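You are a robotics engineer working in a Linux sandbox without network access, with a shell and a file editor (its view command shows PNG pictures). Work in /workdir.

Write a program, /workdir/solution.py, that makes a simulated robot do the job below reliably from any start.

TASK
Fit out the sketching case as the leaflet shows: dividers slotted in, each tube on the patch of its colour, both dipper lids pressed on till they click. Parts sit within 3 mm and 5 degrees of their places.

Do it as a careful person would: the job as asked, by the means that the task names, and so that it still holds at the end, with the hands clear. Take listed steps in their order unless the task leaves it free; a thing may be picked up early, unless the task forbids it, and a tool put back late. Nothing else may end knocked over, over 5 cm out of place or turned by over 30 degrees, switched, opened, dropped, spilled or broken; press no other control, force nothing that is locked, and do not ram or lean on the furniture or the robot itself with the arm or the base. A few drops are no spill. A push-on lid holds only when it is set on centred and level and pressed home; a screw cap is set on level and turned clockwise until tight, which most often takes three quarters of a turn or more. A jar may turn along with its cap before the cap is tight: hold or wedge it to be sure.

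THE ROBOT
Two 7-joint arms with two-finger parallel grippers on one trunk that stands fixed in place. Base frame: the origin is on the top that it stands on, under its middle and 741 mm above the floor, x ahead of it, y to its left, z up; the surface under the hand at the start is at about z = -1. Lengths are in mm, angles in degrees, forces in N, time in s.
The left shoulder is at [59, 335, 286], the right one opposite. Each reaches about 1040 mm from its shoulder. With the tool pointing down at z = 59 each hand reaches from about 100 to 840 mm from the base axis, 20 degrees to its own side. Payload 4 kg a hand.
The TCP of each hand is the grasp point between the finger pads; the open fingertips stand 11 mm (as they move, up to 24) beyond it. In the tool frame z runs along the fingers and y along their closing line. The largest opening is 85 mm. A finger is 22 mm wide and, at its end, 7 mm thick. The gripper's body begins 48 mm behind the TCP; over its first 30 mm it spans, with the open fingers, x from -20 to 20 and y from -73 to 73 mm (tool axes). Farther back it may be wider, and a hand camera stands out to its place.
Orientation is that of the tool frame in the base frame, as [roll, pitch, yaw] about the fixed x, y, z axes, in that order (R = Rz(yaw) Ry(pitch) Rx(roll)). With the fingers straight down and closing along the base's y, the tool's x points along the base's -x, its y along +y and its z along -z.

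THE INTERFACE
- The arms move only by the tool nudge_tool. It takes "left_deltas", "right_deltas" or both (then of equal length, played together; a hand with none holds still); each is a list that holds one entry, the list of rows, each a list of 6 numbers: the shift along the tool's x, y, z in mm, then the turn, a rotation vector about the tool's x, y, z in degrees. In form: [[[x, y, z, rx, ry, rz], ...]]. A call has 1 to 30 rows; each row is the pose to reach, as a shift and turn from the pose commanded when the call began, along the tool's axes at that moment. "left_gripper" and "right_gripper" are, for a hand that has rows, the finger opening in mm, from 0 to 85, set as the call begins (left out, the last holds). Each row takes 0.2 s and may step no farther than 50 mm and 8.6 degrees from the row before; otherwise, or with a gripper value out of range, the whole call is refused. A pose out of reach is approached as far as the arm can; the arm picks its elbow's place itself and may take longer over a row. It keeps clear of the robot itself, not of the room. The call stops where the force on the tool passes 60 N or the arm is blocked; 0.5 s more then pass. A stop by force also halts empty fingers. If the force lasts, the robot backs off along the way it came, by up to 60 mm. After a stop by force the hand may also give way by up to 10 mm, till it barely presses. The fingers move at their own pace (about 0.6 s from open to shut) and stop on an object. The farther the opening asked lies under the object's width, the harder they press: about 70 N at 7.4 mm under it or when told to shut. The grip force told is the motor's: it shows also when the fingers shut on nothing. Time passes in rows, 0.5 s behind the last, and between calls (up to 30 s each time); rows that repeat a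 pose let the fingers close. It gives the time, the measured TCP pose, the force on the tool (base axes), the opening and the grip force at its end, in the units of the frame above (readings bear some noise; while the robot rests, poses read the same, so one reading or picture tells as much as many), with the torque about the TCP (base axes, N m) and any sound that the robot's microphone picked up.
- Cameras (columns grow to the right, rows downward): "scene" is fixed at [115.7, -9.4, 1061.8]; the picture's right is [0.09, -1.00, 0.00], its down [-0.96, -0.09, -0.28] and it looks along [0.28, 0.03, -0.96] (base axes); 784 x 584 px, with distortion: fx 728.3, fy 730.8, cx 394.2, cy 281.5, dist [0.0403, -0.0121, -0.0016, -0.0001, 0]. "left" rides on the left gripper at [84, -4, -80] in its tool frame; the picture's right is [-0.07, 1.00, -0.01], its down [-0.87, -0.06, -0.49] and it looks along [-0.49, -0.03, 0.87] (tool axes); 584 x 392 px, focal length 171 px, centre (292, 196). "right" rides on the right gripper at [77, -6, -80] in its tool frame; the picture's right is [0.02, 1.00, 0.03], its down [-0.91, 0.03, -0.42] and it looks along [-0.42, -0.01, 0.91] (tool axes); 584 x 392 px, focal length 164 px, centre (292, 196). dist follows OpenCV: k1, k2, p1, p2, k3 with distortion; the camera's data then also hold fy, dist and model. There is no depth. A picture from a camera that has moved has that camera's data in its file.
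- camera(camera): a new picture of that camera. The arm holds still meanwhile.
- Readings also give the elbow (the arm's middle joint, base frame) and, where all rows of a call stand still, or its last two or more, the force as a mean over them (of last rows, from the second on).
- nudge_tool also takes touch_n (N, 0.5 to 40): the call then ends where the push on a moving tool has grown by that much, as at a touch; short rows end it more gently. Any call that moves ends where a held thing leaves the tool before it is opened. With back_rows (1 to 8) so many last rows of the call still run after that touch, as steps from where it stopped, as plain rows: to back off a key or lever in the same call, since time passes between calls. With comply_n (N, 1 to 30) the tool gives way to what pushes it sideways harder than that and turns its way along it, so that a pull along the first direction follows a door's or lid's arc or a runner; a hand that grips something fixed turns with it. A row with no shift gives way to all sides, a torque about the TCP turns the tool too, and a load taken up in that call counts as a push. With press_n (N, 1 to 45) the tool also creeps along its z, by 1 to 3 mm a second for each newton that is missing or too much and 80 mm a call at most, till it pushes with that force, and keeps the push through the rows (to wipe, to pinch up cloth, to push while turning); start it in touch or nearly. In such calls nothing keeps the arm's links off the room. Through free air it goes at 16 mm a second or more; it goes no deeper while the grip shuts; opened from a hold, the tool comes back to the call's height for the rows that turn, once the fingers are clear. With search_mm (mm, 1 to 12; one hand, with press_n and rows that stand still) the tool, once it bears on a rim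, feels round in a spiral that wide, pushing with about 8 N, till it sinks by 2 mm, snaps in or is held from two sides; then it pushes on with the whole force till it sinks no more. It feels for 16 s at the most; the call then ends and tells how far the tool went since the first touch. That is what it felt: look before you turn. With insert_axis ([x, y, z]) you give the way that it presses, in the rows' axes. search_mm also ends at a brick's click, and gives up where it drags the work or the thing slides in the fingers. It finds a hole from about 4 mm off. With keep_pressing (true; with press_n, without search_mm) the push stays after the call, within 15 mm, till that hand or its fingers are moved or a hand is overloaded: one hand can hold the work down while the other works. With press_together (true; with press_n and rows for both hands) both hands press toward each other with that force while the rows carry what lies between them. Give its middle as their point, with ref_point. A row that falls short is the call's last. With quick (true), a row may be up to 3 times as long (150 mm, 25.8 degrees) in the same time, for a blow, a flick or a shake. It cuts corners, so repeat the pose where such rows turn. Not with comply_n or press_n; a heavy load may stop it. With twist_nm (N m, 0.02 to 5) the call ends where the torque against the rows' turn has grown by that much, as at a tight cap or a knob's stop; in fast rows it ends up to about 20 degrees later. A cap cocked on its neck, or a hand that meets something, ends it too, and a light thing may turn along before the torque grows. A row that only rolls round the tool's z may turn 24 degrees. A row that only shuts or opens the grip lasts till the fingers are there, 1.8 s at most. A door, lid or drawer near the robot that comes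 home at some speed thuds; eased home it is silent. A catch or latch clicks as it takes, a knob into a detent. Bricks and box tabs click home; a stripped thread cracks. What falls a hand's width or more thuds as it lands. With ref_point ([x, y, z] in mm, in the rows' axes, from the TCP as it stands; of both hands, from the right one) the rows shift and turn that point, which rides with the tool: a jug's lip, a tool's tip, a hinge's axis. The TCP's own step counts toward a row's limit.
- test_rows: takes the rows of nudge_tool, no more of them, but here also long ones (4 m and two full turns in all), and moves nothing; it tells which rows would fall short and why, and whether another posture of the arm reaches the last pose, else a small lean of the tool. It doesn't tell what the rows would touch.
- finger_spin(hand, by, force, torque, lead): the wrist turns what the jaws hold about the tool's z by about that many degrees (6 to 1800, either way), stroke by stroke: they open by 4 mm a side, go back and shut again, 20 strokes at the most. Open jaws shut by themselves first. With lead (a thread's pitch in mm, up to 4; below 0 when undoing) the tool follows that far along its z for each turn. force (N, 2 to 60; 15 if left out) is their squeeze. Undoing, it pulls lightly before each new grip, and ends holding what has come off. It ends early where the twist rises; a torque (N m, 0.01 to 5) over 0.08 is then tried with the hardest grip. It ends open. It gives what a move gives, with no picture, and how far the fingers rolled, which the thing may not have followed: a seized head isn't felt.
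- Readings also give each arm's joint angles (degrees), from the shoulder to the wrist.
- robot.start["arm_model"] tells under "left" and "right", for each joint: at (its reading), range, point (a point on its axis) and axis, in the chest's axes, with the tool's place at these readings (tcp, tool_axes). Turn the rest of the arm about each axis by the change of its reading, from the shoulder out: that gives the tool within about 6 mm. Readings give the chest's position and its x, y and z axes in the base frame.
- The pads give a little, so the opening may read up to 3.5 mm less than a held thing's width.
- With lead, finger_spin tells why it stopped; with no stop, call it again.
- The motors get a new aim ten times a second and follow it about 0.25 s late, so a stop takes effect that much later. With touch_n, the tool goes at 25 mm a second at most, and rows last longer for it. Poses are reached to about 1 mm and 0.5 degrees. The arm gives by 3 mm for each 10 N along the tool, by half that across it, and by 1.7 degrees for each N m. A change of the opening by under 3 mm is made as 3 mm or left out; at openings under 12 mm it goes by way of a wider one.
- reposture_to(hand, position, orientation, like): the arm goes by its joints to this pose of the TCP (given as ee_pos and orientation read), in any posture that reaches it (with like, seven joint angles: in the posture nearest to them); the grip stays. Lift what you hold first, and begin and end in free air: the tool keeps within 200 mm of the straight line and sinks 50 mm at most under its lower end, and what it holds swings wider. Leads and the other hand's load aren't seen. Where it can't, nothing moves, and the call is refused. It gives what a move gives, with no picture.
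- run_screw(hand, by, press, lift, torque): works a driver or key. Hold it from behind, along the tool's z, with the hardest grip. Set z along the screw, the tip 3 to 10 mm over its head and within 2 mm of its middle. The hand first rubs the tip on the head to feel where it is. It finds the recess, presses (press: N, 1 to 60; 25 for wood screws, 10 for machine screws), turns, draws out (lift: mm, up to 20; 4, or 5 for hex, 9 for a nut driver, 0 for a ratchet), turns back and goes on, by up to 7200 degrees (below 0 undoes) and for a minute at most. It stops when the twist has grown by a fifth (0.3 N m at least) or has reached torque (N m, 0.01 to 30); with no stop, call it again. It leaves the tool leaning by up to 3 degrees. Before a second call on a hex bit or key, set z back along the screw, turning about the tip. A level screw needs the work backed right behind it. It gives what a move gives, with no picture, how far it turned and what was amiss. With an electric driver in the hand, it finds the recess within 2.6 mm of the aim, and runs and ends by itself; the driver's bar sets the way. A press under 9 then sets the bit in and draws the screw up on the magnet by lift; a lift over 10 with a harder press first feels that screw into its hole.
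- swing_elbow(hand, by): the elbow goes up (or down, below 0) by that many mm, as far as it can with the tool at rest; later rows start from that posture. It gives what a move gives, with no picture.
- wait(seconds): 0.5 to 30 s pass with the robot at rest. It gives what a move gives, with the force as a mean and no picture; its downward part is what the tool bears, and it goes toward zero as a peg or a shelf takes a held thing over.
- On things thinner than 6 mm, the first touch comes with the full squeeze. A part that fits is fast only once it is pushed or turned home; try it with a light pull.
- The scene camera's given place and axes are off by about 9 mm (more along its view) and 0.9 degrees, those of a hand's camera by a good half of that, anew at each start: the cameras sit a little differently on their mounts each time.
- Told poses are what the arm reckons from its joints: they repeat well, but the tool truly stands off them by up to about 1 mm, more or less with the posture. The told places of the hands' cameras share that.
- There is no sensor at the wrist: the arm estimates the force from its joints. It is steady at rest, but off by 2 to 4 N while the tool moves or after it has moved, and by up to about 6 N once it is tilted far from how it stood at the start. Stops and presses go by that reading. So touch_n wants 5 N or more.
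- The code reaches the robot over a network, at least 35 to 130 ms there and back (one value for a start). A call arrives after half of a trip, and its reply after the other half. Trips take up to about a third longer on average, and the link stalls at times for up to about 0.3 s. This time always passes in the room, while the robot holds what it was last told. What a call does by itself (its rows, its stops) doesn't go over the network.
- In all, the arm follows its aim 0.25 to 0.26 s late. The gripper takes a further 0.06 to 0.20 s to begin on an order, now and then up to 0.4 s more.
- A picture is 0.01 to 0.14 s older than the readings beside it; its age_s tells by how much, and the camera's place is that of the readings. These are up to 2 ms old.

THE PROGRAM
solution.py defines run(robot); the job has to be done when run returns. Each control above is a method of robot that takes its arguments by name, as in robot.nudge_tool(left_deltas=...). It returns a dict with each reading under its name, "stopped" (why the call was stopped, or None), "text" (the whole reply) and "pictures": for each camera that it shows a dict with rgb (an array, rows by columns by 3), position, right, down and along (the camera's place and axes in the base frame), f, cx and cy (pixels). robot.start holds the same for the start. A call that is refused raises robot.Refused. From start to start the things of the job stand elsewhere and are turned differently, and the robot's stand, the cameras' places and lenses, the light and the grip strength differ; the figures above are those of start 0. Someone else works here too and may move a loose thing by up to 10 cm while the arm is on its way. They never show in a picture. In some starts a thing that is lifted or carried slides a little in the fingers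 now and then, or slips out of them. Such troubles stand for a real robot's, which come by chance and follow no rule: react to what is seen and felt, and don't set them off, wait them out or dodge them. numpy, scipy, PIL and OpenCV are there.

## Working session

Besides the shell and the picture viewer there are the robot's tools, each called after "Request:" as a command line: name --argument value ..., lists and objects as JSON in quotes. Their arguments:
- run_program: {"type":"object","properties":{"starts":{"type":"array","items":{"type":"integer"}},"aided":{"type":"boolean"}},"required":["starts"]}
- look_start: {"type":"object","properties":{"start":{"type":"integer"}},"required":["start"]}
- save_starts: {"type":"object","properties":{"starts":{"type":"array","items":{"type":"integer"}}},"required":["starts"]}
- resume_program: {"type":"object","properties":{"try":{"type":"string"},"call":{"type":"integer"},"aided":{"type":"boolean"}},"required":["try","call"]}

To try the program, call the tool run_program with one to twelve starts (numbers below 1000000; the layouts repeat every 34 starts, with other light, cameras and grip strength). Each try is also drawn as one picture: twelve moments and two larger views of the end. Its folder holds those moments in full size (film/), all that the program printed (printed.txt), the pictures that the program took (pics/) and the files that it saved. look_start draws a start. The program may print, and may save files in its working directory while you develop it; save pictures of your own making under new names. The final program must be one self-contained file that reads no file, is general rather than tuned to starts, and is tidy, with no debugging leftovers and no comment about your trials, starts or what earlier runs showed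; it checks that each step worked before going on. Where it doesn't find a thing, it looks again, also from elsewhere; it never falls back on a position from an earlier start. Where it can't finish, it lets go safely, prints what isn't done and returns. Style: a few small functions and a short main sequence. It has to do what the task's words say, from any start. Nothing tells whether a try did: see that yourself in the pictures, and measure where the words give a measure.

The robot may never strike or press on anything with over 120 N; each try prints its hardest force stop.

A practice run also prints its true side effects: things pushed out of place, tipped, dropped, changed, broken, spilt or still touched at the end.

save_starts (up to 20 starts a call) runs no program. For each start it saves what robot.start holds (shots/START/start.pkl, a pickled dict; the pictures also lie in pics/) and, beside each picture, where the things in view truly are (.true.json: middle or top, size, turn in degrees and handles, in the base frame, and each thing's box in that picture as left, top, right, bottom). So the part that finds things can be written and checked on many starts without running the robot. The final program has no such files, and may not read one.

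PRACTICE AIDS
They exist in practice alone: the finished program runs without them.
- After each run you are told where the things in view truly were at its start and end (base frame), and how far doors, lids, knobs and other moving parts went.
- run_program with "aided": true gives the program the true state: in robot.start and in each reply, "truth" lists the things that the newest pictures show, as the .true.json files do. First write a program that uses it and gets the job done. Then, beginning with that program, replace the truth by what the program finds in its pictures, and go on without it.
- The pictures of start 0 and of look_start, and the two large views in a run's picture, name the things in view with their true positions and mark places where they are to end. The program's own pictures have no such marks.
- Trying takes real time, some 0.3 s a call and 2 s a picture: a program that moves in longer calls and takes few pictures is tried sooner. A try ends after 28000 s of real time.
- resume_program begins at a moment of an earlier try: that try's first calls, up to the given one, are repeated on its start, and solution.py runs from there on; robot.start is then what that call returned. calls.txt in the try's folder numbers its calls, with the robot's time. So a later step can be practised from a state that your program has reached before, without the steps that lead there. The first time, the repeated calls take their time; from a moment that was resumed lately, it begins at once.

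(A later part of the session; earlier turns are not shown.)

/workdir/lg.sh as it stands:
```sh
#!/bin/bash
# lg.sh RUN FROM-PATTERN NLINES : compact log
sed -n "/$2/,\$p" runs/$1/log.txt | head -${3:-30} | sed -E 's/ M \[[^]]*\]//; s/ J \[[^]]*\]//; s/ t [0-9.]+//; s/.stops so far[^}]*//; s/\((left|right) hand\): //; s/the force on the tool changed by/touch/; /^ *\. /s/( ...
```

```bash
cd /workdir && ./lg.sh 033_start123 " \. 245 " 130 200
```

```text
 . 245 l [ 24.6 340.7 85.0] az 0.3 [10.1 0.6] F [ 3. -2. 1.1] w 22.8 0.1  
 . 246 picture
seen short divider [ 28.5 354. 14.5] yaw 180.0 tilt [-0. -0.1] support 0.81 moved [ 0.81 0.34 0.95 -0.85 0.77 -0.24] [0.14 0.81] last 0.78 2
 . 247 l [ 22.5 345.3 66.4] az -0.0 [7.9 0.2] F [ 2.1 -1.1 0.9] w 22.8 0.1  
 . 248 l [ 22.5 350.4 31.6] az -0.0 [ 8.1 -0.4] F [ 1.1 -0.3 2.5] w 22.8 0.0  
 . 249 l [ 22.6 350.6 31.8] az -0.0 [ 8.1 -0.4] F [1.1 0.4 2.8] w 3.5 24.3  
gripped short divider -0.17 24.3
 . 250 l [ 22.3 351.0 46.4] az -0.0 [ 8.1 -0.4] F [ 0.4 -0.7 -1.1] w 3.5 24.2  
 . 251 l [ 22.5 350.3 111.6] az -0.0 [ 8.1 -0.4] F [ 0.4 -1.1 -1.9] w 0.0 22.8 stopped in row 5 the held thing left the tool; the commanded pose is now the measured one 
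TROUBLE short divider stopped in row 5 the held thing left the tool; the commanded pose is now the measured one
 . 252 picture
hold [-0. -0.01 0. -0.01 0. 0.01] 0.04 slid [ 5.72 -0.02 -0.46 -0.02 -4.84 0.02] 0.06 w -3.67 22.8
truehold short divider [-1.39 32.14 86.27] tilt 139 8.1
 . 253 l [ 22.6 350.4 111.7] az -0.0 [ 8.1 -0.4] F [ 1. -1.1 -1.7] w 5.9 0.0  
==== retry call 253 cpu 102.15 MB 328
 . 254 l [ -0.7 314.7 340.1] az 0.0 [ 0.2 -0.2] F [ 2.3 -0.3 -0.9] w 5.9 0.1  
 . 255 picture
 . 256 picture
changes [66.]
 . 257 l [ -0.3 314.7 339.6] az 0.0 [ 0.2 -0.1] F [ 2.3 -0.4 -0.8] w 85.0 0.0  
 . 258 l [-66.6 306.7 94.0] az -56.0 [-0.1 0.1] F [ 0.2 0.6 -0.4] w 85.0 0.1  
 . 259 picture
 . 260 l [ 43.3 309.4 93.4] az -56.0 [-0.1 0.2] F [ 0.8 -0.8 1.5] w 85.0 0.1  
 . 261 picture
 . 262 l [ 0.0 314.8 340.0] az -0.3 [-0. -0.2] F [1.3 1.9 0.2] w 85.0 0.1  
 . 263 r [ 0.0 -500.4 339.9] az -0.1 [-0.1 0. ] F [-0.6 0.2 0.3] w 85.0 0.0  
examined [ 14.5 327. -6. ] [259, 261] short divider [ 27.7 332.9 4.3] yaw 179.8 tilt [-138.3 1.6] support 0.67 true [-0. 0. -0.] tilt 139
amount 59.56
TROUBLE short divider neither hand can take it
==== retry call 263 cpu 119.23 MB 328
 . 264 picture
 . 265 picture
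changes [66. 14.]
 . 266 l [ 0.2 314.7 339.8] az 0.1 [ 0. -0.2] F [1.5 1.9 0.2] w 85.0 0.0  
 . 267 l [-66.3 306.6 93.6] az -55.9 [-0. 0.] F [0.7 0. 0. ] w 85.0 0.2  
 . 268 picture
 . 269 l [ 43.3 309.8 93.6] az -56.3 [-0.0 0.0] F [2.2 1. 0.6] w 85.0 0.0  
 . 270 picture
 . 271 l [ -0.4 314.8 339.6] az -0.1 [-0.1 -0.1] F [ 0.1 -0.1 -1. ] w 85.0 0.0  
 . 272 r [ 0.0 -500.4 339.9] az -0.1 [-0.1 0. ] F [-0.4 0.3 0.3] w 85.0 0.1  
examined [ 14.5 327. -6. ] [268, 270] short divider [ 23.4 328.8 12.1] yaw -179.3 tilt [-138.9 -5.4] support 0.64 true [ 4. 4. -8.] tilt 139
amount 59.72
plan left 70.92 19.67 tilt 41.02
 . 273 l [ -0.2 314.8 339.2] az -0.1 [-0.1 0. ] F [ 0.3 -0.2 -1. ] w 19.6 0.1  
 . 274 l [-86.7 341.6 99.9] az 0.8 [40.8 1.6] F [0.5 2.4 0.7] w 19.6 0.1  
 . 275 picture
 . 276 l [-76.5 299.4 163.3] az 1.9 [19.4 6.7] F [1.5 1.3 0.3] w 19.6 0.1  
 . 277 l [-16.4 263.6 85.0] az 0.8 [0.3 0. ] F [ 1.3 -1. 1.2] w 19.6 0.1  
 . 278 picture
 . 279 l [-52.6 269.4 152.6] az 1.6 [18.8 7.3] F [ 1.1 -1.2 0.6] w 19.6 0.0  
 . 280 l [-46.3 276.3 74.6] az 0.6 [40.9 1.7] F [2. 0.9 0.9] w 19.6 0.1  
 . 281 picture
seen short divider [ 27.8 332.7 3.9] yaw 179.9 tilt [-138.3 0.7] support 0.76 moved [-4.57 -2.29 8.62 -0.68 -1.65 -0.4 ] [0.26 0.76] last 0.79 3
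TROUBLE short divider it lies otherwise than it did
 . 282 l [-46.6 276.5 85.6] az 0.6 [40.8 1.7] F [ 1.9 -0.3 0.6] w 19.6 0.1  
==== retry call 282 cpu 138.2 MB 328
 . 283 l [ -0.5 315.0 339.8] az 0.1 [-0.2 -0.1] F [ 0.1 -0.9 -0.8] w 19.6 0.0  
 . 284 picture
 . 285 picture
TROUBLE short divider neither hand can take it
==== retry call 285 cpu 138.95 MB 328
 . 286 picture
 . 287 picture
changes [66. 14. 9. 10.]
 . 288 l [ -0.4 315.0 339.7] az 0.1 [-0.2 -0.1] F [ 0.5 -1.2 -0.4] w 85.0 0.1  
 . 289 l [-66.7 306.2 93.8] az -55.9 [-0.1 0.0] F [ 1.8 -1.1 0.2] w 85.0 0.0  
 . 290 picture
 . 291 l [ 43.6 309.8 94.0] az -55.9 [-0.1 0.0] F [-0.3 -2.5 0.9] w 85.0 0.0  
 . 292 picture
 . 293 l [ -0.3 315.1 340.5] az -0.1 [-0.2 -0.2] F [-0.2 -0.5 -0.7] w 85.0 0.1  
 . 294 r [ 0.0 -500.4 339.9] az -0.1 [-0.1 0. ] F [-0.5 0.3 0.2] w 85.0 0.0  
examined [ 14.5 327. -6. ] [290, 292] short divider [ 27.3 332.2 5.5] yaw 179.9 tilt [-138.5 0.6] support 0.69 true [ 0. 1. -1.] tilt 139
amount 62.05
TROUBLE short divider neither hand can take it
==== retry call 294 cpu 156.73 MB 328
 . 295 picture
 . 296 picture
changes [66. 14. 9. 10. 8.]
 . 297 l [ -0.1 315.1 340.3] az -0.1 [-0.2 -0.2] F [ 0. -0.3 -0.5] w 85.0 0.1  
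 . 298 l [-66.9 306.8 93.3] az -56.2 [-0.1 0.1] F [ 1.2 -1.7 0.2] w 85.0 0.0  
 . 299 picture
 . 300 l [ 43.8 309.9 93.2] az -56.2 [-0.1 0.2] F [ 1.2 -1.3 -0.4] w 85.0 0.1  
 . 301 picture
 . 302 l [ -0.0 315.5 339.7] az -0.0 [ 0.1 -0.2] F [ 1.8 -0.7 -0.6] w 85.0 0.0  
 . 303 r [ 0.0 -500.4 339.9] az -0.1 [-0.1 0. ] F [-0.4 0.3 0.1] w 85.0 0.0  
examined [ 14.5 327. -6. ] [299, 301] short divider [ 16.4 328.7 12.2] yaw -2.4 tilt [40.8 -5.3] support 0.65 true [11. 4. -8.] tilt 139
amount 54.77
plan left 6.76 19.67 tilt 41.1
 . 304 l [ 0.1 315.4 339.4] az -0.0 [ 0.1 -0.2] F [ 1.7 -0.5 -0.5] w 19.6 0.1  
 . 305 l [-20.8 347.7 99.8] az -2.2 [40.9 -5.1] F [0.8 0.7 2.6] w 19.6 0.0  
 . 306 picture
 . 307 l [-47.8 313.4 163.7] az -0.3 [20.5 3.2] F [ 1.4 0. -1.2] w 19.6 0.1  
 . 308 l [-26.2 264.6 84.7] az -2.6 [-0.1 0. ] F [ 0.2 -1.7 0.8] w 19.6 0.1  
 . 309 picture
 . 310 l [-26.8 281.5 153.7] az -0.6 [19.7 4.3 ] F [1.7 1.9 0.3] w 19.6 0.1  
 . 311 l [ 16.0 281.3 75.1] az -2.2 [40.8 -5.0] F [2.4 2.1 0.1] w 19.6 0.0  
 . 312 picture
seen short divider [ 16.9 332.5 4.4] yaw -0.1 tilt [-138.7 1.3] support 0.53 moved [ -0.28 -2.24 -8.45 -179.36 1.55 7.03] [0.24 0.58] last 0.57 3
 . 313 l [ 16.1 281.0 75.4] az -2.2 [40.7 -5.1] F [2.1 1.9 0.4] w 9.4 0.0  
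 . 314 l [ 52.7 281.0 74.4] az -0.1 [41.3 -0.4] F [ 1.9 -0.2 1.6] w 9.4 0.1  
 . 315 l [ 53.4 294.4 47.5] az -0.1 [41.3 -0.4] F [0.8 0.1 2.3] w 9.4 0.1  
 . 316 l [ 53.3 317.4 22.2] az -0.1 [41.3 -0.5] F [ 2.4 -0.5 1.9] w 9.4 0.0  
 . 317 l [ 53.4 317.4 22.2] az -0.1 [41.3 -0.4] F [ 2.5 -0.6 1.9] w 3.5 24.2  
gripped short divider -0.17 24.2
 . 318 l [ 53.3 317.3 37.4] az -0.1 [41.3 -0.5] F [ 1.6 -0.8 0.7] w 3.5 24.4  
 . 319 l [ 53.7 316.8 111.1] az -0.3 [41.4 -0.4] F [3.1 0.3 1.6] w 3.5 24.5  
 . 320 picture
hold [0.01 0.22 0.01 0.04 0.01 0.03] 0.62 slid [0.64 0.18 2.78 0.03 3.46 0.09] 0.63 w -0.17 24.5
truehold short divider [11.46 -0.38 0.98] tilt 139 138.6
 . 321 l [-218.7 133.1 129.9] az 89.1 [-19.0 56.3] F [ 0.1 -2.7 -1.7] w 3.5 24.4  
 . 322 l [-39.9 0.3 100.3] az -178.6 [-89.8 -2.1] F [ 0.4 -0.3 -0.6] w 3.5 23.9  
 . 323 r [ 0.0 -500.4 339.8] az -0.1 [-0.1 0. ] F [-0.5 0.3 0.2] w 19.2 0.0  
 . 324 r [ -16.1 -124.3 149.6] az 1.2 [89.9 2. ] F [ 0.7 0.1 -1.1] w 19.2 0.0  
 . 325 picture
 . 326 r [ 2.8 -94.3 99.9] az 1.5 [90.0 2.4] F [-1.7 -0.6 -1.7] w 19.2 0.0  
 . 327 picture
HANDOVER 1 [ 6.62 -0.64 5.9 -1.64 4.01 -0.17] 0.6
 . 328 r [ -8.3 -80.8 99.7] az -2.8 [91.2 -4.5] F [-0.6 0.3 -1.6] w 19.2 0.0  
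 . 329 r [ -6.0 -45.7 100.5] az -2.8 [91.7 -4.5] F [-1. -0.1 -2.9] w 19.2 0.0  
 . 330 r [ -5.8 -45.9 100.2] az -2.3 [91.6 -3.7] F [-0.8 -0.2 -2.7] w 3.5 23.8  
gripped short divider -0.17 23.8
 . 331 l [-40.2 0.1 100.1] az -178.7 [-89.8 -2. ] F [ 0.3 -0.5 -0.2] w 19.9 0.0  
 . 332 l [-42.1 70.2 99.8] az -178.7 [-89.8 -2. ] F [ 0.7 -0.1 0.2] w 19.9 0.1  
 . 333 l [-21.8 90.1 213.2] az 170.9 [-81.6 4.8] F [ 0.6 -0.9 0.1] w 19.9 0.1 stopped the arm was blocked; the commanded pose is now the measured one {'the left forearm leant on something, up to 54 N'
TROUBLE short divider stopped the arm was blocked; the commanded pose is now the measured one
 . 334 picture
hold [-0. -0.3 -0.09 0.13 0.05 -0.2 ] 0.42 slid [ 5.72 -0.13 -2.89 0.1 0.64 -0.16] 0.51 w -0.17 23.8
truehold short divider [-6.02 -0.45 0.68] tilt 92 91.7
 . 335 r [ -5.4 -46.3 160.1] az -2.3 [91.8 -3.7] F [-2.4 -0.1 -2.6] w 3.5 24.0  {'the left forearm leant on something, up to 5 N': ''}
 . 336 picture
```

```bash
cd /workdir && cat src/e_arm.py && ./lg.sh 033_start123 " \. 333 " 14 400; ls; ls runs 2>/dev/null | tail -3
```

```text
# ---------------------------------------------------------------- the arms

WRIST = np.array([[0, 0, -310, 52], [0, 0, -255, 46], [0, 0, -205, 46], [0, 0, -160, 46], [0, 0, -110, 40],
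                  [45, 0, -185, 45], [92, -4, -92, 26]], float)  # balls round the wrist and camera: x, y, z, radius
LINK_RADII = 62, 61, 60, 59, 62, 76, 58, 52, 50, 49, 52  # from the shoulder to the wrist
MAST = np.array([[0, 0, 10, 55], [30, 0, 70, 60], *([20 - z / 4, 0, z, 45] for z in range(130, 900, 50))])
JOINT_STIFFNESS, TOOL_GIVE = 1.28e6, .3  # N mm per radian, mm per N
FINGER = Shape([('black', [(x, y, z) for x in (-half, half) for y, z in outline]) for half, outline in (
    (11, [(0, 0), (7, 0), (7, -37), (0, -37)]), (7, [(7.1, -.5), (11.5, -4), (13.5, -8), (14, -30)]),
    (15, [(14.1, -30), (33, -42), (7, -42)]))])


def pointing_down(azimuth, lean=0.):
    """The tool's attitude with its camera on the side of that azimuth, leaning toward the camera."""
    return turn(z=azimuth) @ turn(y=-lean) @ turn(x=180)


def finger_points(opening, finger=FINGER.points):
    """Points on the outside of the fingers and their links, in the tool's frame."""
    knuckle = box([-15, 15], [61.5 + .14 * opening], [-63, -72])
    points = np.r_[finger + [0, opening / 2, fingertip(opening)], knuckle]
    return np.r_[points, points * [1, -1, 1]]


def gap(balls, others):
    return (norm(balls[:, None, :3] - others[:, :3]) - balls[:, None, 3] - others[:, 3]).min()


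def clearance(thing, balls):
    return (thing.distance(balls[:, :3]) - balls[:, 3]).min()


class Arm:
    """One arm: its readings, its model, and moves that keep clear of the room and of the other arm."""

    def __init__(self, robot, name):
        self.robot, self.name, self.side, self.lens = robot, name, 1 if name == 'left' else -1, Lens()
        self.model = {key: np.array(value, float) for key, value in robot.start['arm_model'][name].items()}
        self.chest = np.array(robot.start['chest position'])
        self.shoulder = self.chest + self.model['point'][0]
        self.column = np.array([[*self.shoulder[:2], z, 50] for z in range(0, 300, 35)])
        self.room = self.clutter = self.partner = self.held = None
        self.clicked = False
        self.read(robot.start)

    def read(self, reply):
        def own(key):
            return np.array(reply[f'{self.name}_{key}'], float)
        self.pose = shift(*own('ee_pos'))
        self.pose[:3, :3] = Rotation.from_euler('xyz', own('orientation'), degrees=True).as_matrix()
        self.joints, self.force, self.torque = own('joint angles'), own('contact_force'), own('ft_torque')
        self.opening, self.squeeze = float(own('width')), float(own('finger_force'))
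        self.stopped = reply['stopped']
        self.clicked |= 'snap' in reply.get('heard', '')
        trace(self, reply)  #D

    def hand(self):
        return Thing(gripper(round(self.opening)), self.pose)

    def view_from(self, reply):
        return View(reply['pictures'][self.name], self.lens, self.hand())

    def picture(self):
        reply = self.robot.camera(camera=self.name)
        view = self.view_from(reply); record(self, view, reply); return view  #D
        return self.view_from(reply)

    def chain(self, joints):
        """The tool's pose, and a point on each joint's axis with its direction."""
        pose, points, axes = shift(*self.chest), [], []
        for point, axis, angle in zip(self.model['point'], self.model['axis'], joints - self.model['at']):
            points.append(moved(pose, point))
            axes.append(pose[:3, :3] @ axis)
            pose = pose @ about(point, axis * angle)
        tool = shift(*self.model['tcp'])
        tool[:3, :3] = self.model['tool_axes'].T
        return pose @ tool, np.array(points), np.array(axes)

    def solve(self, pose, joints):
        """Joint angles near the given ones that reach the pose well inside their ranges, or None."""
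        mobility = np.array([1, 1, .2, 1, .7, 1, 1])
        for _ in range(20):
            tool, points, axes = self.chain(joints)
            error = np.r_[pose[:3, 3] - tool[:3, 3], 300 * np.radians(rotvec(pose @ inverse(tool)))]
            if norm(error) < .5:
                joints = wrap(joints)
                low, high = self.model['range'].T
                return joints if (joints > low + [4, 4, 4, 16, 4, 4, 4]).all() and (joints < high - 4).all() else None
            jacobian = np.r_[np.cross(axes, tool[:3, 3] - points).T, 300 * axes.T] * mobility
            step = jacobian.T @ np.linalg.solve(jacobian @ jacobian.T + 50 * np.eye(6), error)
            joints = joints + np.degrees(mobility * step) * min(1, .5 / abs(step).max())
        return None

    def balls(self, joints, opening=None):
        """Balls that cover the arm's links, and balls that cover the hand and what it holds."""
        tool, points, _ = self.chain(joints)
        links = np.c_[np.r_[np.linspace(points[1], points[3], 8)[2:-1], np.linspace(points[3], points[5], 6)], LINK_RADII]
        fine = finger_points(opening or self.opening, FINGER.corners)
        if self.held:
            fine = np.r_[fine, moved(self.held.pose, self.held.shape.corners)]
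        return links, np.c_[moved(tool, np.r_[WRIST[:, :3], fine]), np.r_[WRIST[:, 3], np.zeros(len(fine))]]

    def clearances(self, joints, opening=None):
        """The free space round the links and round the hand."""
        robot = np.vstack([*self.partner.balls(self.partner.joints), self.partner.column, MAST])
        links, hand = self.balls(joints, opening)
        return (min(clearance(self.room, links), gap(links, robot) - 12),
                min(clearance(self.room, hand), gap(hand, np.r_[robot, self.column]) - 12,
                    clearance(self.clutter, hand[:len(WRIST)]) + 15))

    def postures(self, pose, margin, opening=None):
        """Joint angles that reach the pose with that much free space round the hand, the best first."""
        azimuth = heading(moved(pose, WRIST[0, :3]) - self.shoulder)
        upright = turn(*swing(pose[:3, 2], -UP)) @ pose
        roll, cramped = self.side * wrap(azimuth - heading(upright[:, 0])), []
        for twist in (0, 15, -20, 35, -40, 55):
            joints = self.solve(pose, np.array([.8 * twist - self.side * azimuth, 35, twist, 100, 0, 45, roll]))
            if joints is not None:
                links, hand = self.clearances(joints, opening)
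                if hand < margin:
                    return
                if links > 28:
                    yield joints
                elif links > 5:
                    cramped.append((-links, joints))
        yield from (joints for _, joints in cheapest(cramped))

    def posture(self, pose, margin=15, opening=None):
        return next(self.postures(pose, margin, opening), None)

    def is_near(self, point):
        """Whether the arm has reach to spare for working straight down on a point."""
        return norm((point - self.shoulder)[:2]) < 640

    def reaches(self, pose):
        """Whether the arm can come straight down to a pose."""
        return all(self.posture(shift(z=rise) @ pose) is not None for rise in (0, 55))

    def crossings(self, start):
        """The upright posture that an arm has to pass if it is folded back over its shoulder, as a list."""
        return [np.array([start[2] / 2 + 25 * self.side, 0, start[2] / 2, 95, 0, 85, start[6] / 2])] * int(start[1] < -14)

    def way_is_free(self, *stops):
        def free_space(joints):
            return np.r_[self.clearances(joints), clearance(self.clutter, self.balls(joints)[1])]
        needed = np.min([free_space(joints) - 2 for joints in (stops[0], *self.crossings(stops[0]), stops[-1])] + [(25, 15, 5)], 0)
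        return all((free_space(joints) > needed).all() for a, b in zip(stops, stops[1:])
                   for joints in np.linspace(a, b, int(abs(b - a).max() / 6) + 3))

    def raised(self, joints):
        higher = self.solve(shift(z=90) @ self.chain(joints)[0], joints)
        return joints if higher is None else higher

    def routes(self, goal):
        """Ways to a posture: the direct one, from above, by places over the middle of the work, by random detours."""
        yield [*self.crossings(self.joints), goal]
        up, over = self.raised(self.joints), self.raised(goal)
        yield from ([(up + over) / 2, goal], [up, over, goal])
        for place in ((0, 60, 170), (-60, -120, 170), (-60, 0, 260), (-60, 120, 380), (0, -150, 380)):
            point = moved(self.room.pose, place)
            hub = self.posture(shift(*point) @ pointing_down(heading(point - self.shoulder)))
            if hub is not None:
                first, last = np.r_[hub[:6], self.joints[6]], np.r_[hub[:6], goal[6]]
                yield from ([(first + last) / 2, goal], [first, last, goal], [up, first, last, over, goal])
        chance, (low, high) = np.random.default_rng(0), self.model['range'].T
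        for spread in np.linspace(3, 25, 80):
            stop = self.joints + chance.uniform(0, 1, 7) * (goal - self.joints) + chance.normal(0, spread, 7)
            yield [np.clip(stop, low + 8, high - 8), goal]

    def visit(self, pose, margin=15):
        """Go through free air to a pose; tells whether there was a way."""
        for joints in itertools.islice(self.postures(pose, margin), 3):
            if abs(joints - self.joints).max() < 12 and self.way_is_free(self.joints, joints):
                self.move(pose)
                return True
            free = (route for route in self.routes(joints) if self.way_is_free(self.joints, *route))
            if any(self.follow(route, pose) for route in itertools.islice(free, 3)):
                return True
        return False

    def follow(self, route, pose):
        """Go along a route to its pose, in legs that leave the robot no choice of way; tells whether it agreed to."""
        *stops, goal = (joints for a, b in zip([self.joints, *route], route)
                        for joints in np.linspace(a, b, int(abs(b - a).max() / 130) + 2)[1:])
        return all(self.reposture(self.chain(stop)[0], stop) for stop in stops) and self.reposture(pose, goal)

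    def travel(self, pose, margin=15):
        if not self.visit(pose, margin):
            raise Trouble('the arm has no free way there')

    def reposture(self, pose, joints):
        """Go by the joints to a pose; tells whether the robot agreed to."""
        angles = Rotation.from_matrix(pose[:3, :3]).as_euler('xyz', degrees=True)
        try:
            self.read(self.robot.reposture_to(hand=self.name, position=pose[:3, 3].tolist(),
                                              orientation=angles.tolist(), like=joints.tolist()))
        except self.robot.Refused:
            log('refused', joints.round(), moved(inverse(self.room.pose), pose[:3, 3]).round(), np.round(self.clearances(joints)), str(__import__('sys').exc_info()[1])[:200])  #D
            return False
        if self.stopped:
            raise Trouble(self.stopped)
        return True

    def play(self, rows, **options):
        self.read(self.robot.nudge_tool(**{self.name + '_deltas': [np.array(rows).tolist()]}, **options))

    def feel(self, *poses, speed=200., **options):
        """Go straight through the poses, as far as the tool gets."""
        rows = []
        for start, goal in zip((self.pose, *poses), poses):
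            step = difference(start, goal)
            count = min(int(max(norm(step[:3]) / (.2 * speed), norm(step[3:]) / 8)) + 1, 29 // len(poses))
            rows += [difference(self.pose, nudged(start, step * (k + 1) / count)) for k in range(count)]
        self.play(rows + rows[-1:], **options)
        if not self.held and 'left the tool' in (self.stopped or ''):  # the fingers had only borne on something
            self.feel(poses[-1], speed=speed, **options)

    def move(self, *poses, **options):
        """Go straight through the poses, to the end."""
        self.feel(*poses, **options)
        if self.stopped or norm(difference(self.pose, poses[-1])[:3]) > 15:
            raise Trouble(self.stopped or 'the arm fell short')

    def bear(self, force):
        """Push down by about that much more, aiming so that the arm's give doesn't shove the tool sideways."""
        tool, points, axes = self.chain(self.joints)
        levers = np.cross(axes, tool[:3, 3] - points)
        self.feel(shift(*-force * (levers[:, 2] @ levers / JOINT_STIFFNESS + TOOL_GIVE * UP)) @ self.pose, speed=15)

    def grip(self, opening):
        self.play(np.zeros((1, 6)), **{self.name + '_gripper': float(np.clip(opening, 0, 85))})

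    def look(self, target, distance, azimuth, lean=0., spread=(0, 30, -30, 60, -60, 100, -100, 140, -140)):
        """A picture of a point from about that side, as a list that is empty if no such pose is in reach."""
        for extra in spread:
            pose = shift(*target) @ pointing_down(azimuth + extra, lean) @ shift(.17 * distance - 80, 0, 80 - distance)
            if self.visit(pose, 20):
                return [self.picture()]
        return []


 . 333 l [-21.8 90.1 213.2] az 170.9 [-81.6 4.8] F [ 0.6 -0.9 0.1] w 19.9 0.1 stopped the arm was blocked; the commanded pose is now the measured one {'the left forearm leant on something, up to 54 N': ''}
TROUBLE short divider stopped the arm was blocked; the commanded pose is now the measured one
 . 334 picture
hold [-0. -0.3 -0.09 0.13 0.05 -0.2 ] 0.42 slid [ 5.72 -0.13 -2.89 0.1 0.64 -0.16] 0.51 w -0.17 23.8
truehold short divider [-6.02 -0.45 0.68] tilt 92 91.7
 . 335 r [ -5.4 -46.3 160.1] az -2.3 [91.8 -3.7] F [-2.4 -0.1 -2.6] w 3.5 24.0  {'the left forearm leant on something, up to 5 N': ''}
 . 336 picture
hold [-0.35 -0.14 -0.06 0.12 0. -0.14] 0.42 slid [ 6.31 -0.01 -1.54 0.1 -2.11 -0.31] 0.54 w -0.17 24.0
truehold short divider [-5.35 -0.45 1.13] tilt 92 91.9
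 . 337 l [-110.2 -88.3 289.4] az -148.9 [ 28.0 -47.2 ] F [2.9 1.2 1.5] w 19.9 0.1  
 . 338 picture
 . 339 l [-119.3 -70.3 288.8] az -159.5 [ 19.3 -51.7] F [0.7 3.2 1.1] w 19.9 0.2  
 . 340 picture
 . 341 l [ -0.2 315.7 340.0] az 0.1 [-0.2 -0. ] F [ 1.4 -0.1 -1. ] w 19.9 0.1  
boards.pkl
build.py
cal0.pkl
cal1.pkl
cal2.pkl
coarse.pkl
e1.py
e2.py
e3.py
ed.py
exp
found.pkl
found2.pkl
geo.py
lg.sh
lib.py
mkdrops.py
mkresume.py
mont.py
p1.py
p2.py
p3.py
p4.py
p5.py
p6.py
p7.py
p8.py
p9.py
pics
rep.pkl
runs
seatdata.py
shots
show.py
sight.pkl
solution.py
src
src_014
src_018
src_022
src_023
src_027
src_029
start0
sum.py
t1.py
t10.py
t11.py
t12.py
t13.py
t14.py
t15.py
t16.py
t17.py
t18.py
t19.py
t2.py
t20.py
t21.py
t22.py
t23.py
t24.py
t25.py
t26.py
t27.py
t28.py
t29.py
t3.py
t30.py
t31.py
t32.py
t33.py
t34.py
t35.py
t36.py
t37.py
t38.py
t39.py
t4.py
t40.py
t41.py
t42.py
t43.py
t44.py
t45.py
t46.py
t47.py
t48.py
t49.py
t5.py
t50.py
t51.py
t52.py
t53.py
t54.py
t55.py
t56.py
t57.py
t58.py
t59.py
t6.py
t60.py
t61.py
t62.py
t63.py
t64.py
t65.py
t66.py
t67.py
t68.py
t69.py
t7.py
t70.py
t71.py
t72.py
t73.py
t8.py
t9.py
t_cal.py
t_coarse.py
t_ortho.py
t_show.py
tab.py
tubeseat.pkl
v
033_start38
033_start72
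033_start94
```

```bash
cd /workdir && cat src/h_handling.py && cat lib.py && cat lg.sh
```

```text
# ---------------------------------------------------------------- taking a part and setting it down

def side_views(arm, point, hover):
    """Pictures of a point from both sides of a hovering pose."""
    views, upright = [], shift(*point[:2], hover[2, 3] + 10) @ pointing_down(heading(hover[:, 0]))
    for side in sorted((-65, 65), key=lambda y: norm(moved(hover, [0, y, 0]) - arm.pose[:3, 3])):
        steps = [shift(*upright[:3, :3] @ [-back, side, 0]) for back in (40, 0, -50)]
        if any(arm.visit(step @ pose) for pose in (upright, shift(z=25) @ hover, shift(z=70) @ hover) for step in steps):
            views.append(arm.picture())
    return views or arm.look(point, 200, heading(hover[:, 0]) + 90, -30)


def choose(bench, seat):
    """A loose part for the seat, the arm that takes it best, and how; one that may lie on others comes first."""
    def rank(part):
        return not part.fallen, norm(part.position - bench.case.position) - 20 * part.position[2] * seat.kind.round
    parts = [part for part in bench.loose if part.shape is seat.kind]
    for part in sorted(parts, key=rank):
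        best, bound = None, 150
        for arm in bench.arms_for(part.position):
            bench.park(arm.partner)
            plan = plan_grasp(bench, arm, part, seat, bound)
            if plan:
                log('plan', arm.name, plan.cost, plan.opening, 'tilt', tilt(plan.tool))  #D
                best, bound = (part, arm, plan), plan.cost - 12
        if best:
            return best
    for part in parts:
        bench.doubt(part)
    raise Trouble('neither hand can take it' if parts else 'it is nowhere to be seen')


def look_closely(bench, arm, part, hover):
    """Hover over a loose part and see how it lies."""
    views = side_views(arm, part.position, hover)
    arm.travel(hover, 2)
    views.append(arm.picture())
    bench.doubt(part)
    others = bench.around(part.position)
    seen = identify(part.shape, part.pose, views, others, bench.ground_under(part.position))
    last = fit(part.shape, seen.pose, views[-1:], [.5] * 6, (1.5,), others)
    log('seen', told(seen, bench.board), 'moved', difference(part.pose, seen.pose), STATE['both'], 'last', last.outlined, len(views))  #D
    if seen.support < SEEN_WELL or last.outlined < .5 * seen.outlined:
        raise Trouble('it is no longer there')
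    bench.note(seen, part.fallen)
    return seen


def feel_which_way_up(bench, arm, part):
    """Tell the hollow side of a lid or a dipper from its closed one by touch."""
    upright = part.pose @ turn(x=180 * (part.pose[2, 2] < 0))
    tool = min((upright @ spin @ part.shape.pressing for spin in part.shape.symmetries), key=lambda pose: effort(arm.pose, pose))
    arm.grip(0)
    if arm.visit(shift(z=50) @ tool):
        arm.feel(tool @ shift(z=7), touch_n=5)
        hollow = difference(tool, arm.pose)[2] > 4
        part.pose = upright @ turn(x=180 * (hollow == (part.shape.name == 'lid')))
        log('felt', part.shape.name, difference(tool, arm.pose)[2])  #D
        arm.move(shift(z=50) @ tool, speed=100)


def close_on(arm, tool, grasp):
    """Go in from the hovering pose and shut the fingers on a part; for a shallow grip, feel for what it lies on."""
    hold, kind, further = grasp.hold, grasp.hold.shape, 3 * grasp.shallow
    arm.move(tool @ shift(z=-35))
    arm.feel(tool @ shift(z=further), touch_n=7)
    if norm(arm.pose[:3, 3] - tool[:3, 3]) > 3 + further / 2:
        raise Trouble('the fingers met something')
    arm.grip(hold.width - kind.squeeze)
    if arm.squeeze < 10 and kind.name != 'sponge' and not arm.stopped:
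        arm.grip(hold.width - 8)
    log('gripped', hold.shape.name, arm.opening - hold.width, arm.squeeze)  #D
    if arm.stopped or arm.opening > hold.width + 4:
        arm.grip(max(arm.opening, hold.width) + LET_GO)
        raise Trouble('the fingers shut on something else')
    off_aim = nudged(np.eye(4), difference(tool, arm.pose) * [1, 0, 1, 0, 1, 0])
    arm.held = Hold(kind, inverse(off_aim) @ hold.pose, hold.width)


def work_free(bench, arm):
    """If the gripped part is wedged askew in a stand, tip up its other end and turn it straight."""
    part, slots = Thing(arm.held.shape, arm.pose @ arm.held.pose), moved(bench.board, bench.scale * STAND_SLOTS)
    slot, skew = slots[part.distance(slots).argmin()], wrap(2 * (heading(part.pose[:, 0]) - heading(bench.board[:, 0]))) / 2
    if part.distance(slot[None]) < 6 and 4.5 < abs(skew) < 12:
        tipped = shift(z=2.5) @ about(slot, 9 * unit(np.cross(part.position - slot, UP))) @ arm.pose
        arm.feel(tipped, speed=5)
        arm.feel(about(slot, -skew * UP) @ tipped, speed=5)


def lift_off(bench, arm):
    """Lift the gripped part clear, or let it go if it sticks to something. Tells whether it came up."""
    start, load = arm.pose, arm.force[2]
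    top = max(above(bench, start, arm.held, carrying_height(arm.held)), start, key=lambda pose: pose[2, 3])
    for pose, speed in ((shift(z=15) @ start, 30), (top, 100)):
        arm.move(pose, speed=speed)
        if arm.force[2] < load - 10:
            arm.feel(start, speed=30)
            let_go(bench, arm)
            return False
    return True


def pick(bench, seat):
    """Take up a part for the seat; gives the arm that holds it."""
    known, arm, plan = choose(bench, seat)
    arm.grip(plan.opening)
    part = look_closely(bench, arm, known, hover_pose(bench, plan.tool))
    if part.fallen and seat.kind.name in ('lid', 'dipper') and abs(part.pose[2, 2]) > .97:
        feel_which_way_up(bench, arm, part)
    plan = plan_grasp(bench, arm, part, seat)
    if not plan:
        raise Trouble('it lies otherwise than it did')
    if abs(plan.opening - arm.opening) > 2:
        arm.grip(plan.opening)
    if norm(difference(arm.pose, hover_pose(bench, plan.tool))) > 8:
        arm.travel(hover_pose(bench, plan.tool), 2)
    bench.lose(part)
    bench.failed_grasps.append(plan.tool)
    close_on(arm, plan.tool, plan.grasp)
    work_free(bench, arm)
    if not lift_off(bench, arm):
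        bench.note(part, part.fallen)
        raise Trouble('it is stuck')
    check_hold(bench, arm, arm.picture())
    bench.failed_grasps.clear()
    return arm


def refit_held(arm, views, others=(), sideways=.5):
    """The held part as it shows in the views, should it have slid between the pads."""
    kind, closing = arm.held.shape, abs(arm.held.pose[1, :3])
    leeway = kind.fixable * np.maximum(sideways, np.r_[6 * (1 - closing ** 2), 10 * closing])
    slides = box([-6, 0, 6], [0, 5], np.array([-400, 0, 400]) / kind.half[0])
    starts = [arm.pose @ shift(x, 0, z) @ about(15 * UP, [0, pitch, 0]) @ arm.held.pose for x, z, pitch in slides]
    return best_of(fit(kind, start, views, leeway, (6, 4, 3, 2, 1.5), others) for start in starts)


def second_opinion(bench, arm, own_view):
    """Let the other hand's camera see from the side how the held part sits."""
    other, point = arm.partner, moved(arm.pose, arm.held.position)
    closing = arm.pose[:3, 1] * np.sign(arm.pose[1, 1] * arm.side)
    views = [view for azimuth in heading(closing) + np.array([-30, 30])
             for view in other.look(point, 250, azimuth, -55) or other.look(point, 330, azimuth, -45)]
    offset = np.eye(4)  # between the two arms' reckonings
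    if views and bench.over_case(point):
        case = fit(bench.case.shape, bench.case.pose, views, [1, 1, .7, .05, .05, .2], (2, 1.5), [arm.hand(), *bench.placed()])
        offset = bench.case.pose @ inverse(case.pose)
    for view in views:
        view.told, view.blockers = offset @ view.told, (*view.blockers, arm.hand())
    bench.park(other)
    seen = refit_held(arm, [own_view, *views])
    log('SECOND', [v.number for v in views], difference(arm.pose @ arm.held.pose, seen.pose), seen.outlined)  #D
    true_hold(arm, seen.pose)  #D
    return seen


def as_gripped(arm, view):
    """The held part as it shows near its known pose, or None if it seems to have slid."""
    kind, pose = arm.held.shape, arm.pose @ arm.held.pose
    seen, slid = fit(kind, pose, [view], kind.fixable * [1, .5, .7, .5, 1, .5], (3, 2, 1.5)), refit_held(arm, [view])
    log('hold', difference(pose, seen.pose), seen.outlined, 'slid', difference(pose, slid.pose), slid.outlined, 'w', arm.opening - arm.held.width, arm.squeeze)  #D
    true_hold(arm, pose)  #D
    if not (slid.support > .6 * SEEN_WELL if kind.name == 'sponge' else arm.squeeze > 1.5 and arm.opening > 2):
        arm.held = None
        raise Trouble('it is not in the fingers')
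    return seen if seen.outlined > (.87 if kind.family == 'divider' else .7) * slid.outlined else None


def check_hold(bench, arm, view, in_doubt=False):
    """See that the part is still in the fingers and how it sits there; if in doubt, against another background."""
    seen = as_gripped(arm, view)
    if seen is None and arm.visit(shift(z=60) @ arm.pose):
        view = arm.picture()
        seen = as_gripped(arm, view)
    if seen is None or in_doubt:
        seen = second_opinion(bench, arm, view)
    arm.held.pose = inverse(arm.pose) @ seen.pose


def hand_over(bench, giver, seat):
    """Pass the held part to the other hand, which takes it the right way up."""
    taker, (grasp, relative, pose) = giver.partner, plan_hand_over(bench, giver, seat)
    giver.travel(pose)
    taker.grip(grasp.hold.width + 16)
    hover = giver.pose @ relative @ shift(z=-HOVER)
    views = [taker.picture() for side in (-50, 50) if taker.visit(hover @ shift(-20, side, -30), 2)]
    taker.travel(hover, 2)
    part = refit_held(giver, [*views, taker.picture()], [giver.hand()], sideways=3)
    log('HANDOVER', len(views), difference(giver.pose @ giver.held.pose, part.pose), part.support)  #D
    giving = part.pose @ inverse(giver.held.pose) if part.support > SEEN_WELL else giver.pose
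    close_on(taker, giving @ relative, grasp)
    giver.held = None
    giver.grip(giver.opening + 16)
    giver.move(giver.pose @ shift(z=-70), speed=60)
    bench.park(giver)
    check_hold(bench, taker, taker.picture())
    return taker


def aim(bench, arm, target):
    """The tool pose from which to let the part go, from one picture of both the part and the case."""
    view = arm.picture()
    bench.follow_case([view], [Thing(arm.held.shape, arm.pose @ arm.held.pose)])
    check_hold(bench, arm, view)
    tool = release_pose(bench, target, arm.held)
    if drop(bench, target, tool, arm.held) > REGRASP:
        raise Trouble('it needs a better grip')
    return tool


def lower(arm, goal):
    """Lower the part; where it lands on an edge, sway it under a light push. Tells whether it went down."""
    arm.feel(goal, touch_n=6)
    for sway in (0, 1, 2):
        if arm.pose[2, 3] < goal[2, 3] + 2.5:
            break
        log('sway', sway, difference(goal, arm.pose))  #D
        arm.bear(8)
        steps = sway * np.array([[0, 1], [0, -1], [1, 0], [-1, 0], [0, 0]])
        arm.feel(*(arm.pose @ shift(*step) for step in steps), speed=6)
        arm.bear(-8)
        arm.feel(shift(z=goal[2, 3] - arm.pose[2, 3]) @ arm.pose, speed=10, touch_n=6)
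    return arm.pose[2, 3] < goal[2, 3] + 3.5


def hook_on(arm, goal):
    """Bring a lid in tilted, so that its low edge catches the neck and centres it. Tells whether it went down."""
    rim, axis = moved(goal @ arm.held.pose, -arm.held.shape.half * UP), goal[:3, 1]
    first, *rest = (shift(*(aside * np.cross(axis, UP) + height * UP)) @ about(rim, lean * axis) @ goal
                    for aside, height, lean in ((2, 11.5, 10), (2, 7.5, 10), (-2, 5.6, 10), (-2, 3.8, 0), (0, 3.4, 0)))
    arm.move(first)
    arm.feel(*rest, speed=6)
    arm.feel(goal, speed=10, touch_n=6)
    log('sway', 9, difference(goal, arm.pose))  #D
    return arm.pose[2, 3] < goal[2, 3] + 3.8


def let_go(bench, arm):
    """Open the fingers as wide as there is room, and lift the hand clear. Gives the part as it was left."""
    part, width = Thing(arm.held.shape, arm.pose @ arm.held.pose), max(arm.held.width, arm.opening)
    things, arm.held = [bench.ground, *bench.around(arm.pose[:3, 3])], None
    arm.grip(width + next((extra for extra in (16, 12, 8, 5, 4) if finger_room(things, arm.pose, width + extra) > .5), LET_GO))
    bench.rise(arm)
    return part


def carry(bench, arm, seat):
    """Bring the held part over its seat; gives the pose in the case that it is to have."""
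    target = way_in(bench, arm, seat.on_base(), arm.held, arm.pose)[1]
    if target is None:
        raise Trouble('it needs a better grip')
    goal = above(bench, release_pose(bench, target, arm.held), arm.held, carrying_height(arm.held))
    stops = [shift(*(place - goal[:3, 3])[:2]) @ goal for place in waypoints(bench, arm, seat)]
    sabotage(bench, arm, [*stops, goal])  #D
    for stop in stops:
        arm.visit(stop)
    arm.travel(goal)
    return target


def place(bench, arm, seat):
    """Set the held part into its seat."""
    for _ in range(3):
        target = carry(bench, arm, seat)
        arm.move(above(bench, aim(bench, arm, target), arm.held, WALL_TOP * bench.scale + 7))
        goal = aim(bench, arm, target)
        if norm((goal - arm.pose)[:2, 3]) > 1.5:
            arm.move(above(bench, goal, arm.held, WALL_TOP * bench.scale + 7))
        if hook_on(arm, goal) if seat.base else lower(arm, goal):
            log('down', seat.kind.name, difference(bench.case.pose @ target, arm.pose @ arm.held.pose), 'short', arm.pose[2, 3] - goal[2, 3])  #D
            let_go(bench, arm)
            return
        arm.move(above(bench, arm.pose, arm.held, 50), speed=60)
        check_hold(bench, arm, arm.picture(), in_doubt=True)
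    raise Trouble('it does not go down into its seat')


def put_aside(bench, arm):
    """Set the held part down on a free place, or else straight below."""
    tool = spare_place(bench, arm)
    if tool is None or not arm.visit(above(bench, tool, arm.held, carrying_height(arm.held))):
        tool = above(bench, arm.pose, arm.held, TABLE)
    arm.feel(tool, touch_n=6)
    part = let_go(bench, arm)
    part.set_aside = True
    bench.note(part)
    bench.lose(part)


import os;os.environ["OPENBLAS_NUM_THREADS"]="1"
import pickle,glob,sys,time
from mont import mont
for f in sorted(glob.glob('/workdir/src/[a-z]_*.py')): exec(compile(open(f).read(),f,'exec'))
np.set_printoptions(suppress=True,precision=2,linewidth=200)
def data(s):
    f=sorted(glob.glob(f'/workdir/runs/0[01]*_start{s}/views.pkl'))[-1]
    D=pickle.load(open(f,'rb'));D['lens']={h:Lens() for h in ('left','right')};D['V']=[]
    for v in D['views']:
        T=shift(*v['p']);T[:3,:3]=v['R'];w=View(v,D['lens'][v['hand']],Thing(gripper(round(v['w'])),T));w.tag=v['tag'];w.hand=v['hand'];D['V'].append(w)
    return D
STARTS=[0,1,2,3,4,5,6,7,8,9,10,11,12,13,19,24]
def draw(view,things,s=2,crop=None,reach=1.5,others=(),size=None):
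    pts=[]
    for t in things:
        o=Outline(t,view,reach,others)
        pts+=[(p,(0,255,0) if st>.5 and abs(off)<.7 else (0,0,255)) for p,off,st in zip(o.pixels,o.offset,o.strength)]
    x0,y0,x1,y1=0,0,584,300
    if crop:
        c=view.project(things[0].position);x0,y0=int(c[0]-crop),int(c[1]-crop);x1,y1=x0+2*crop,y0+2*crop
    M=np.float32([[s,0,s*(.5-x0)-.5],[0,s,s*(.5-y0)-.5]])
    im=cv2.warpAffine((view.rgb*view.lens.balance).clip(0,255).astype(np.uint8)[:,:,::-1],M,(int(s*(x1-x0)),int(s*(y1-y0))),flags=cv2.INTER_CUBIC)
    for p,c in pts:
        q=np.round(M@[*p,1]).astype(int);cv2.circle(im,tuple(int(a) for a in q),1 if s>2.5 else 0,c,-1)
    return im
def plane(v,T,ra,rb,res,tick=10,gain=1.):
    A=np.arange(*ra,res);B=np.arange(*rb,res);AA,BB=np.meshgrid(A,B)
    P=moved(T,np.stack([AA,BB,0*AA],-1))
    vs=v if isinstance(v,list) else [v]
    im=np.mean([w.colours(w.project(P)) for w in vs],0)
    im=(im*gain).clip(0,255).astype(np.uint8)[:,:,::-1].copy()
    if not tick: return im
    for t in range(int(np.ceil(ra[0]/tick))*tick,int(ra[1]),tick):
        u=int(round((t-ra[0])/res));cv2.putText(im,str(t),(u-10,12),0,.35,(0,255,255))
        for t2 in range(int(np.ceil(rb[0]/tick))*tick,int(rb[1]),tick): cv2.circle(im,(u,int(round((t2-rb[0])/res))),1,(255,255,0),-1)
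    for t in range(int(np.ceil(rb[0]/tick))*tick,int(rb[1]),tick):
        u=int(round((t-rb[0])/res));cv2.putText(im,str(t),(2,u+4),0,.35,(0,255,255))
    return im
def caldata(s,f='cal2.pkl'):
    D=data(s);cal=pickle.load(open('/workdir/'+f,'rb'));D['case']={};D['sc']={}
    for h in ('left','right'):
        T,sc,m,w=cal[s,h];D['lens'][h].mount=m;D['lens'][h].balance=np.float32(np.array([185,180,170])/w);D['case'][h]=T;D['sc'][h]=sc
    D['rack'],D['loose']=('left','right') if abs(D['yaw'])<90 else ('right','left')
    return D
def dimrows(make,dims,scale,shape):
    """displacement (n,3,k) of the shape's samples per unit of each dim"""
    base=make(**dims);W=[]
    J=np.zeros((len(shape.points),3,len(dims)))
    dS=[[ (np.array(b[1],float)-np.array(a[1],float))/.01*scale for a,b in zip(base,make(**{**dims,k:dims[k]+.01}))] for k in dims]
    for i,(o,p,d) in enumerate(zip(shape.owner,shape.points,shape.along)):
        C=shape.hulls[o].points;t=(C-p)@d;on=norm(C-p-t[:,None]*d)<1e-4
        a=np.flatnonzero(on&(t<0))[0];b=np.flatnonzero(on&(t>0))[0];f=-t[a]/(t[b]-t[a])
        J[i]=np.array([s[o][a]*(1-f)+s[o][b]*f for s in dS]).T
    return J
def fitdims(make,dims,jobs,reaches,sig=2.,cal=False,fixed=()):
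    """jobs: dicts with pose, scale, views, leeway, others"""
    d0=np.array(list(dims.values()),float);dims=dict(dims);K=len(dims)
    sg=np.array([1e-4 if k in fixed else sig for k in dims])
    for reach in reaches:
        H=np.diag(1/sg**2);g=-(np.array(list(dims.values()))-d0)/sg**2;back=[];per=[]
        for j in jobs:
            sh=Shape(make(**dims),j['scale']);th=Thing(sh,j['pose']);J=dimrows(make,dims,j['scale'],sh);j['thing']=th
            O=[Outline(th,v,reach,j.get('others',())) for v in j['views']]
            A=np.vstack([np.c_[sensitivity(th.pose,o.points,o.gradients()),-sensitivity(o.view.pose,o.points,o.gradients()),(o.gradients()*(o.points-th.position)).sum(1)] for o in O])[:,:13 if cal else 6]
            B=np.vstack([np.einsum('nj,njk->nk',o.gradients()@th.pose[:3,:3],J[o.index]) for o in O])
            r=np.concatenate([o.offset for o in O]);w=np.concatenate([o.length*o.strength*(.3+.7*o.match)/(1+(o.offset/max(.3,reach/5))**2) for o in O])
            N=inverse((A.T*w)@A+np.diag(1/np.square(j['leeway'])));AB=(A.T*w)@B;Ar=(A.T*w)@r
            Hj=(B.T*w)@B-AB.T@N@AB;gj=(B.T*w)@r-AB.T@N@Ar;H+=Hj;g+=gj;back.append((N,AB,Ar));per.append(np.linalg.solve(Hj+np.diag(1/sg**2),gj));j['mad']=np.median(abs(r[w>.1]))
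        dd=np.linalg.solve(H,g);dims={k:v+x for (k,v),x in zip(dims.items(),dd)}
        for j,(N,AB,Ar) in zip(jobs,back):
            st=N@(Ar-AB@dd);j['pose']=nudged(j['pose'],st)
            if cal: L=j['views'][0].lens;L.mount=nudged(L.mount,st[6:]);j['scale']*=1+st[12]
    print(' '.join('%s=%.2f(%.2f)'%(k,v,s) for (k,v),s in zip(dims.items(),np.std(per,0))))
    return dims
def aimed(v,p,half,px=300):
    """the view re-aimed at a point, upright"""
    d=unit(p-v.pose[:3,3]);r=unit(np.cross(d,UP));T=shift(*p);T[:3,:3]=np.transpose([r,np.cross(d,r),d])
    return plane(v,T,(-half,half),(-half,half),2*half/px,0,1.15)
def truths(s):
    import json
    out=[]
    for s2 in (s%34,s%34+34):
        for f in glob.glob(f'/workdir/shots/{s2}/pics/*.true.json'):
            d=json.load(open(f));d=d if isinstance(d,list) else d['things']
            for t in d:
                if not any(t['name']==u['name'] and norm(np.subtract(t['centre'],u['centre']))<15 for u in out) and 'centre' in t: out.append(t)
    return out
def named(name,T): return [t for t in T if all(w in t['name'] for w in name.split()) and (name!='dipper' or 'lid' not in t['name'])]
def log(*a): pass
class Fake:
    class Refused(Exception): pass
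    def __init__(s,n): s.start=pickle.load(open(f'/workdir/shots/{n}/start.pkl','rb'));s.start.setdefault('stopped',None);s.start.setdefault('text','')
def fake_moves(hist):
    def rep(self,pose,joints): hist.append((self.name[0],int(abs(joints-self.joints).max())));self.pose,self.joints=pose,joints;return True
    def mv(self,*poses,**k): self.pose=poses[-1];q=self.solve(self.pose,self.joints);self.joints=q if q is not None else self.joints
    Arm.reposture=rep;Arm.move=mv;Arm.picture=lambda self: self.joints
def replay(r):
    """views of a run by call number, and a bench for it"""
    import json
    d=glob.glob(f'/workdir/runs/{r}')[0];S=pickle.load(open(d+'/state.pkl','rb'));L={};V={}
    for h,(m,w) in S['lens'].items(): L[h]=Lens();L[h].mount,L[h].balance=m,w
    class Lazy(dict):
        def __missing__(s,n):
            i,e=next((i,e) for i,e in enumerate(S['seen']) if e['n']==n);f=sorted(glob.glob(d+'/pics/*.png'),key=lambda f:int(f.split('/')[-1].split('_')[0]))[3+i][:-4];p=json.load(open(f+'.json'));p['rgb']=cv2.imread(f+'.png')[:,:,::-1]
            v=s[n]=View(p,L[e['hand']],*([Thing(gripper(round(e['w'])),e['tool'])] if 'w' in e else []));v.number=n;v.hand=e['hand'];return v
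    b=Bench.__new__(Bench);b.scale=sc=S['scale'];b.board=S['board'];b.case=Thing(Shape(empty_case(),sc),S['case']);b.ground=Thing(Shape(GROUND,sc),b.board);b.stands=Thing(Shape(stands(),sc),b.board);b.seats=leaflet(sc);b.loose=[]
    b.K={x.kind.name:x.kind for x in b.seats};b.V=Lazy();b.N=[e['n'] for e in S['seen']];b.S=S
    return b
def moment(b,call):
    M=b.S['moments'][max(c for c in b.S['moments'] if c<=call)];b.case.pose=M['case'];b.loose=[Thing(b.K[n],p) for n,p in M['loose']];b.lost={b.K[n]:Thing(b.K[n],p) for n,p in M.get('lost',{}).items()}
    for s,f in zip(b.seats,M['found']): s.found=f
    return b
def armed(b):
    """fake arms for a replayed bench"""
    b.hist=[];fake_moves(b.hist);f=Fake(0);f.start['arm_model']=b.S['model'];f.start['chest position']=b.S['chest'];b.arms=l,r=Arm(f,'left'),Arm(f,'right');l.partner,r.partner=r,l
    b.set_board(b.board);b.rack_arm,b.open_arm=(l,r) if b.board[0,0]>0 else (r,l);b.failed_grasps=[];b.overviews=[]
    def g(self,o): self.opening=o
    Arm.grip=g
    return b
#!/bin/bash
# lg.sh RUN FROM-PATTERN NLINES : compact log
sed -n "/$2/,\$p" runs/$1/log.txt | head -${3:-30} | sed -E 's/ M \[[^]]*\]//; s/ J \[[^]]*\]//; s/ t [0-9.]+//; s/.stops so far[^}]*//; s/\((left|right) hand\): //; s/the force on the tool changed by/touch/; /^ *\. /s/([0-9]\.[0-9])[0-9]/\1/g' | cut -c1-${4:-170}
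```

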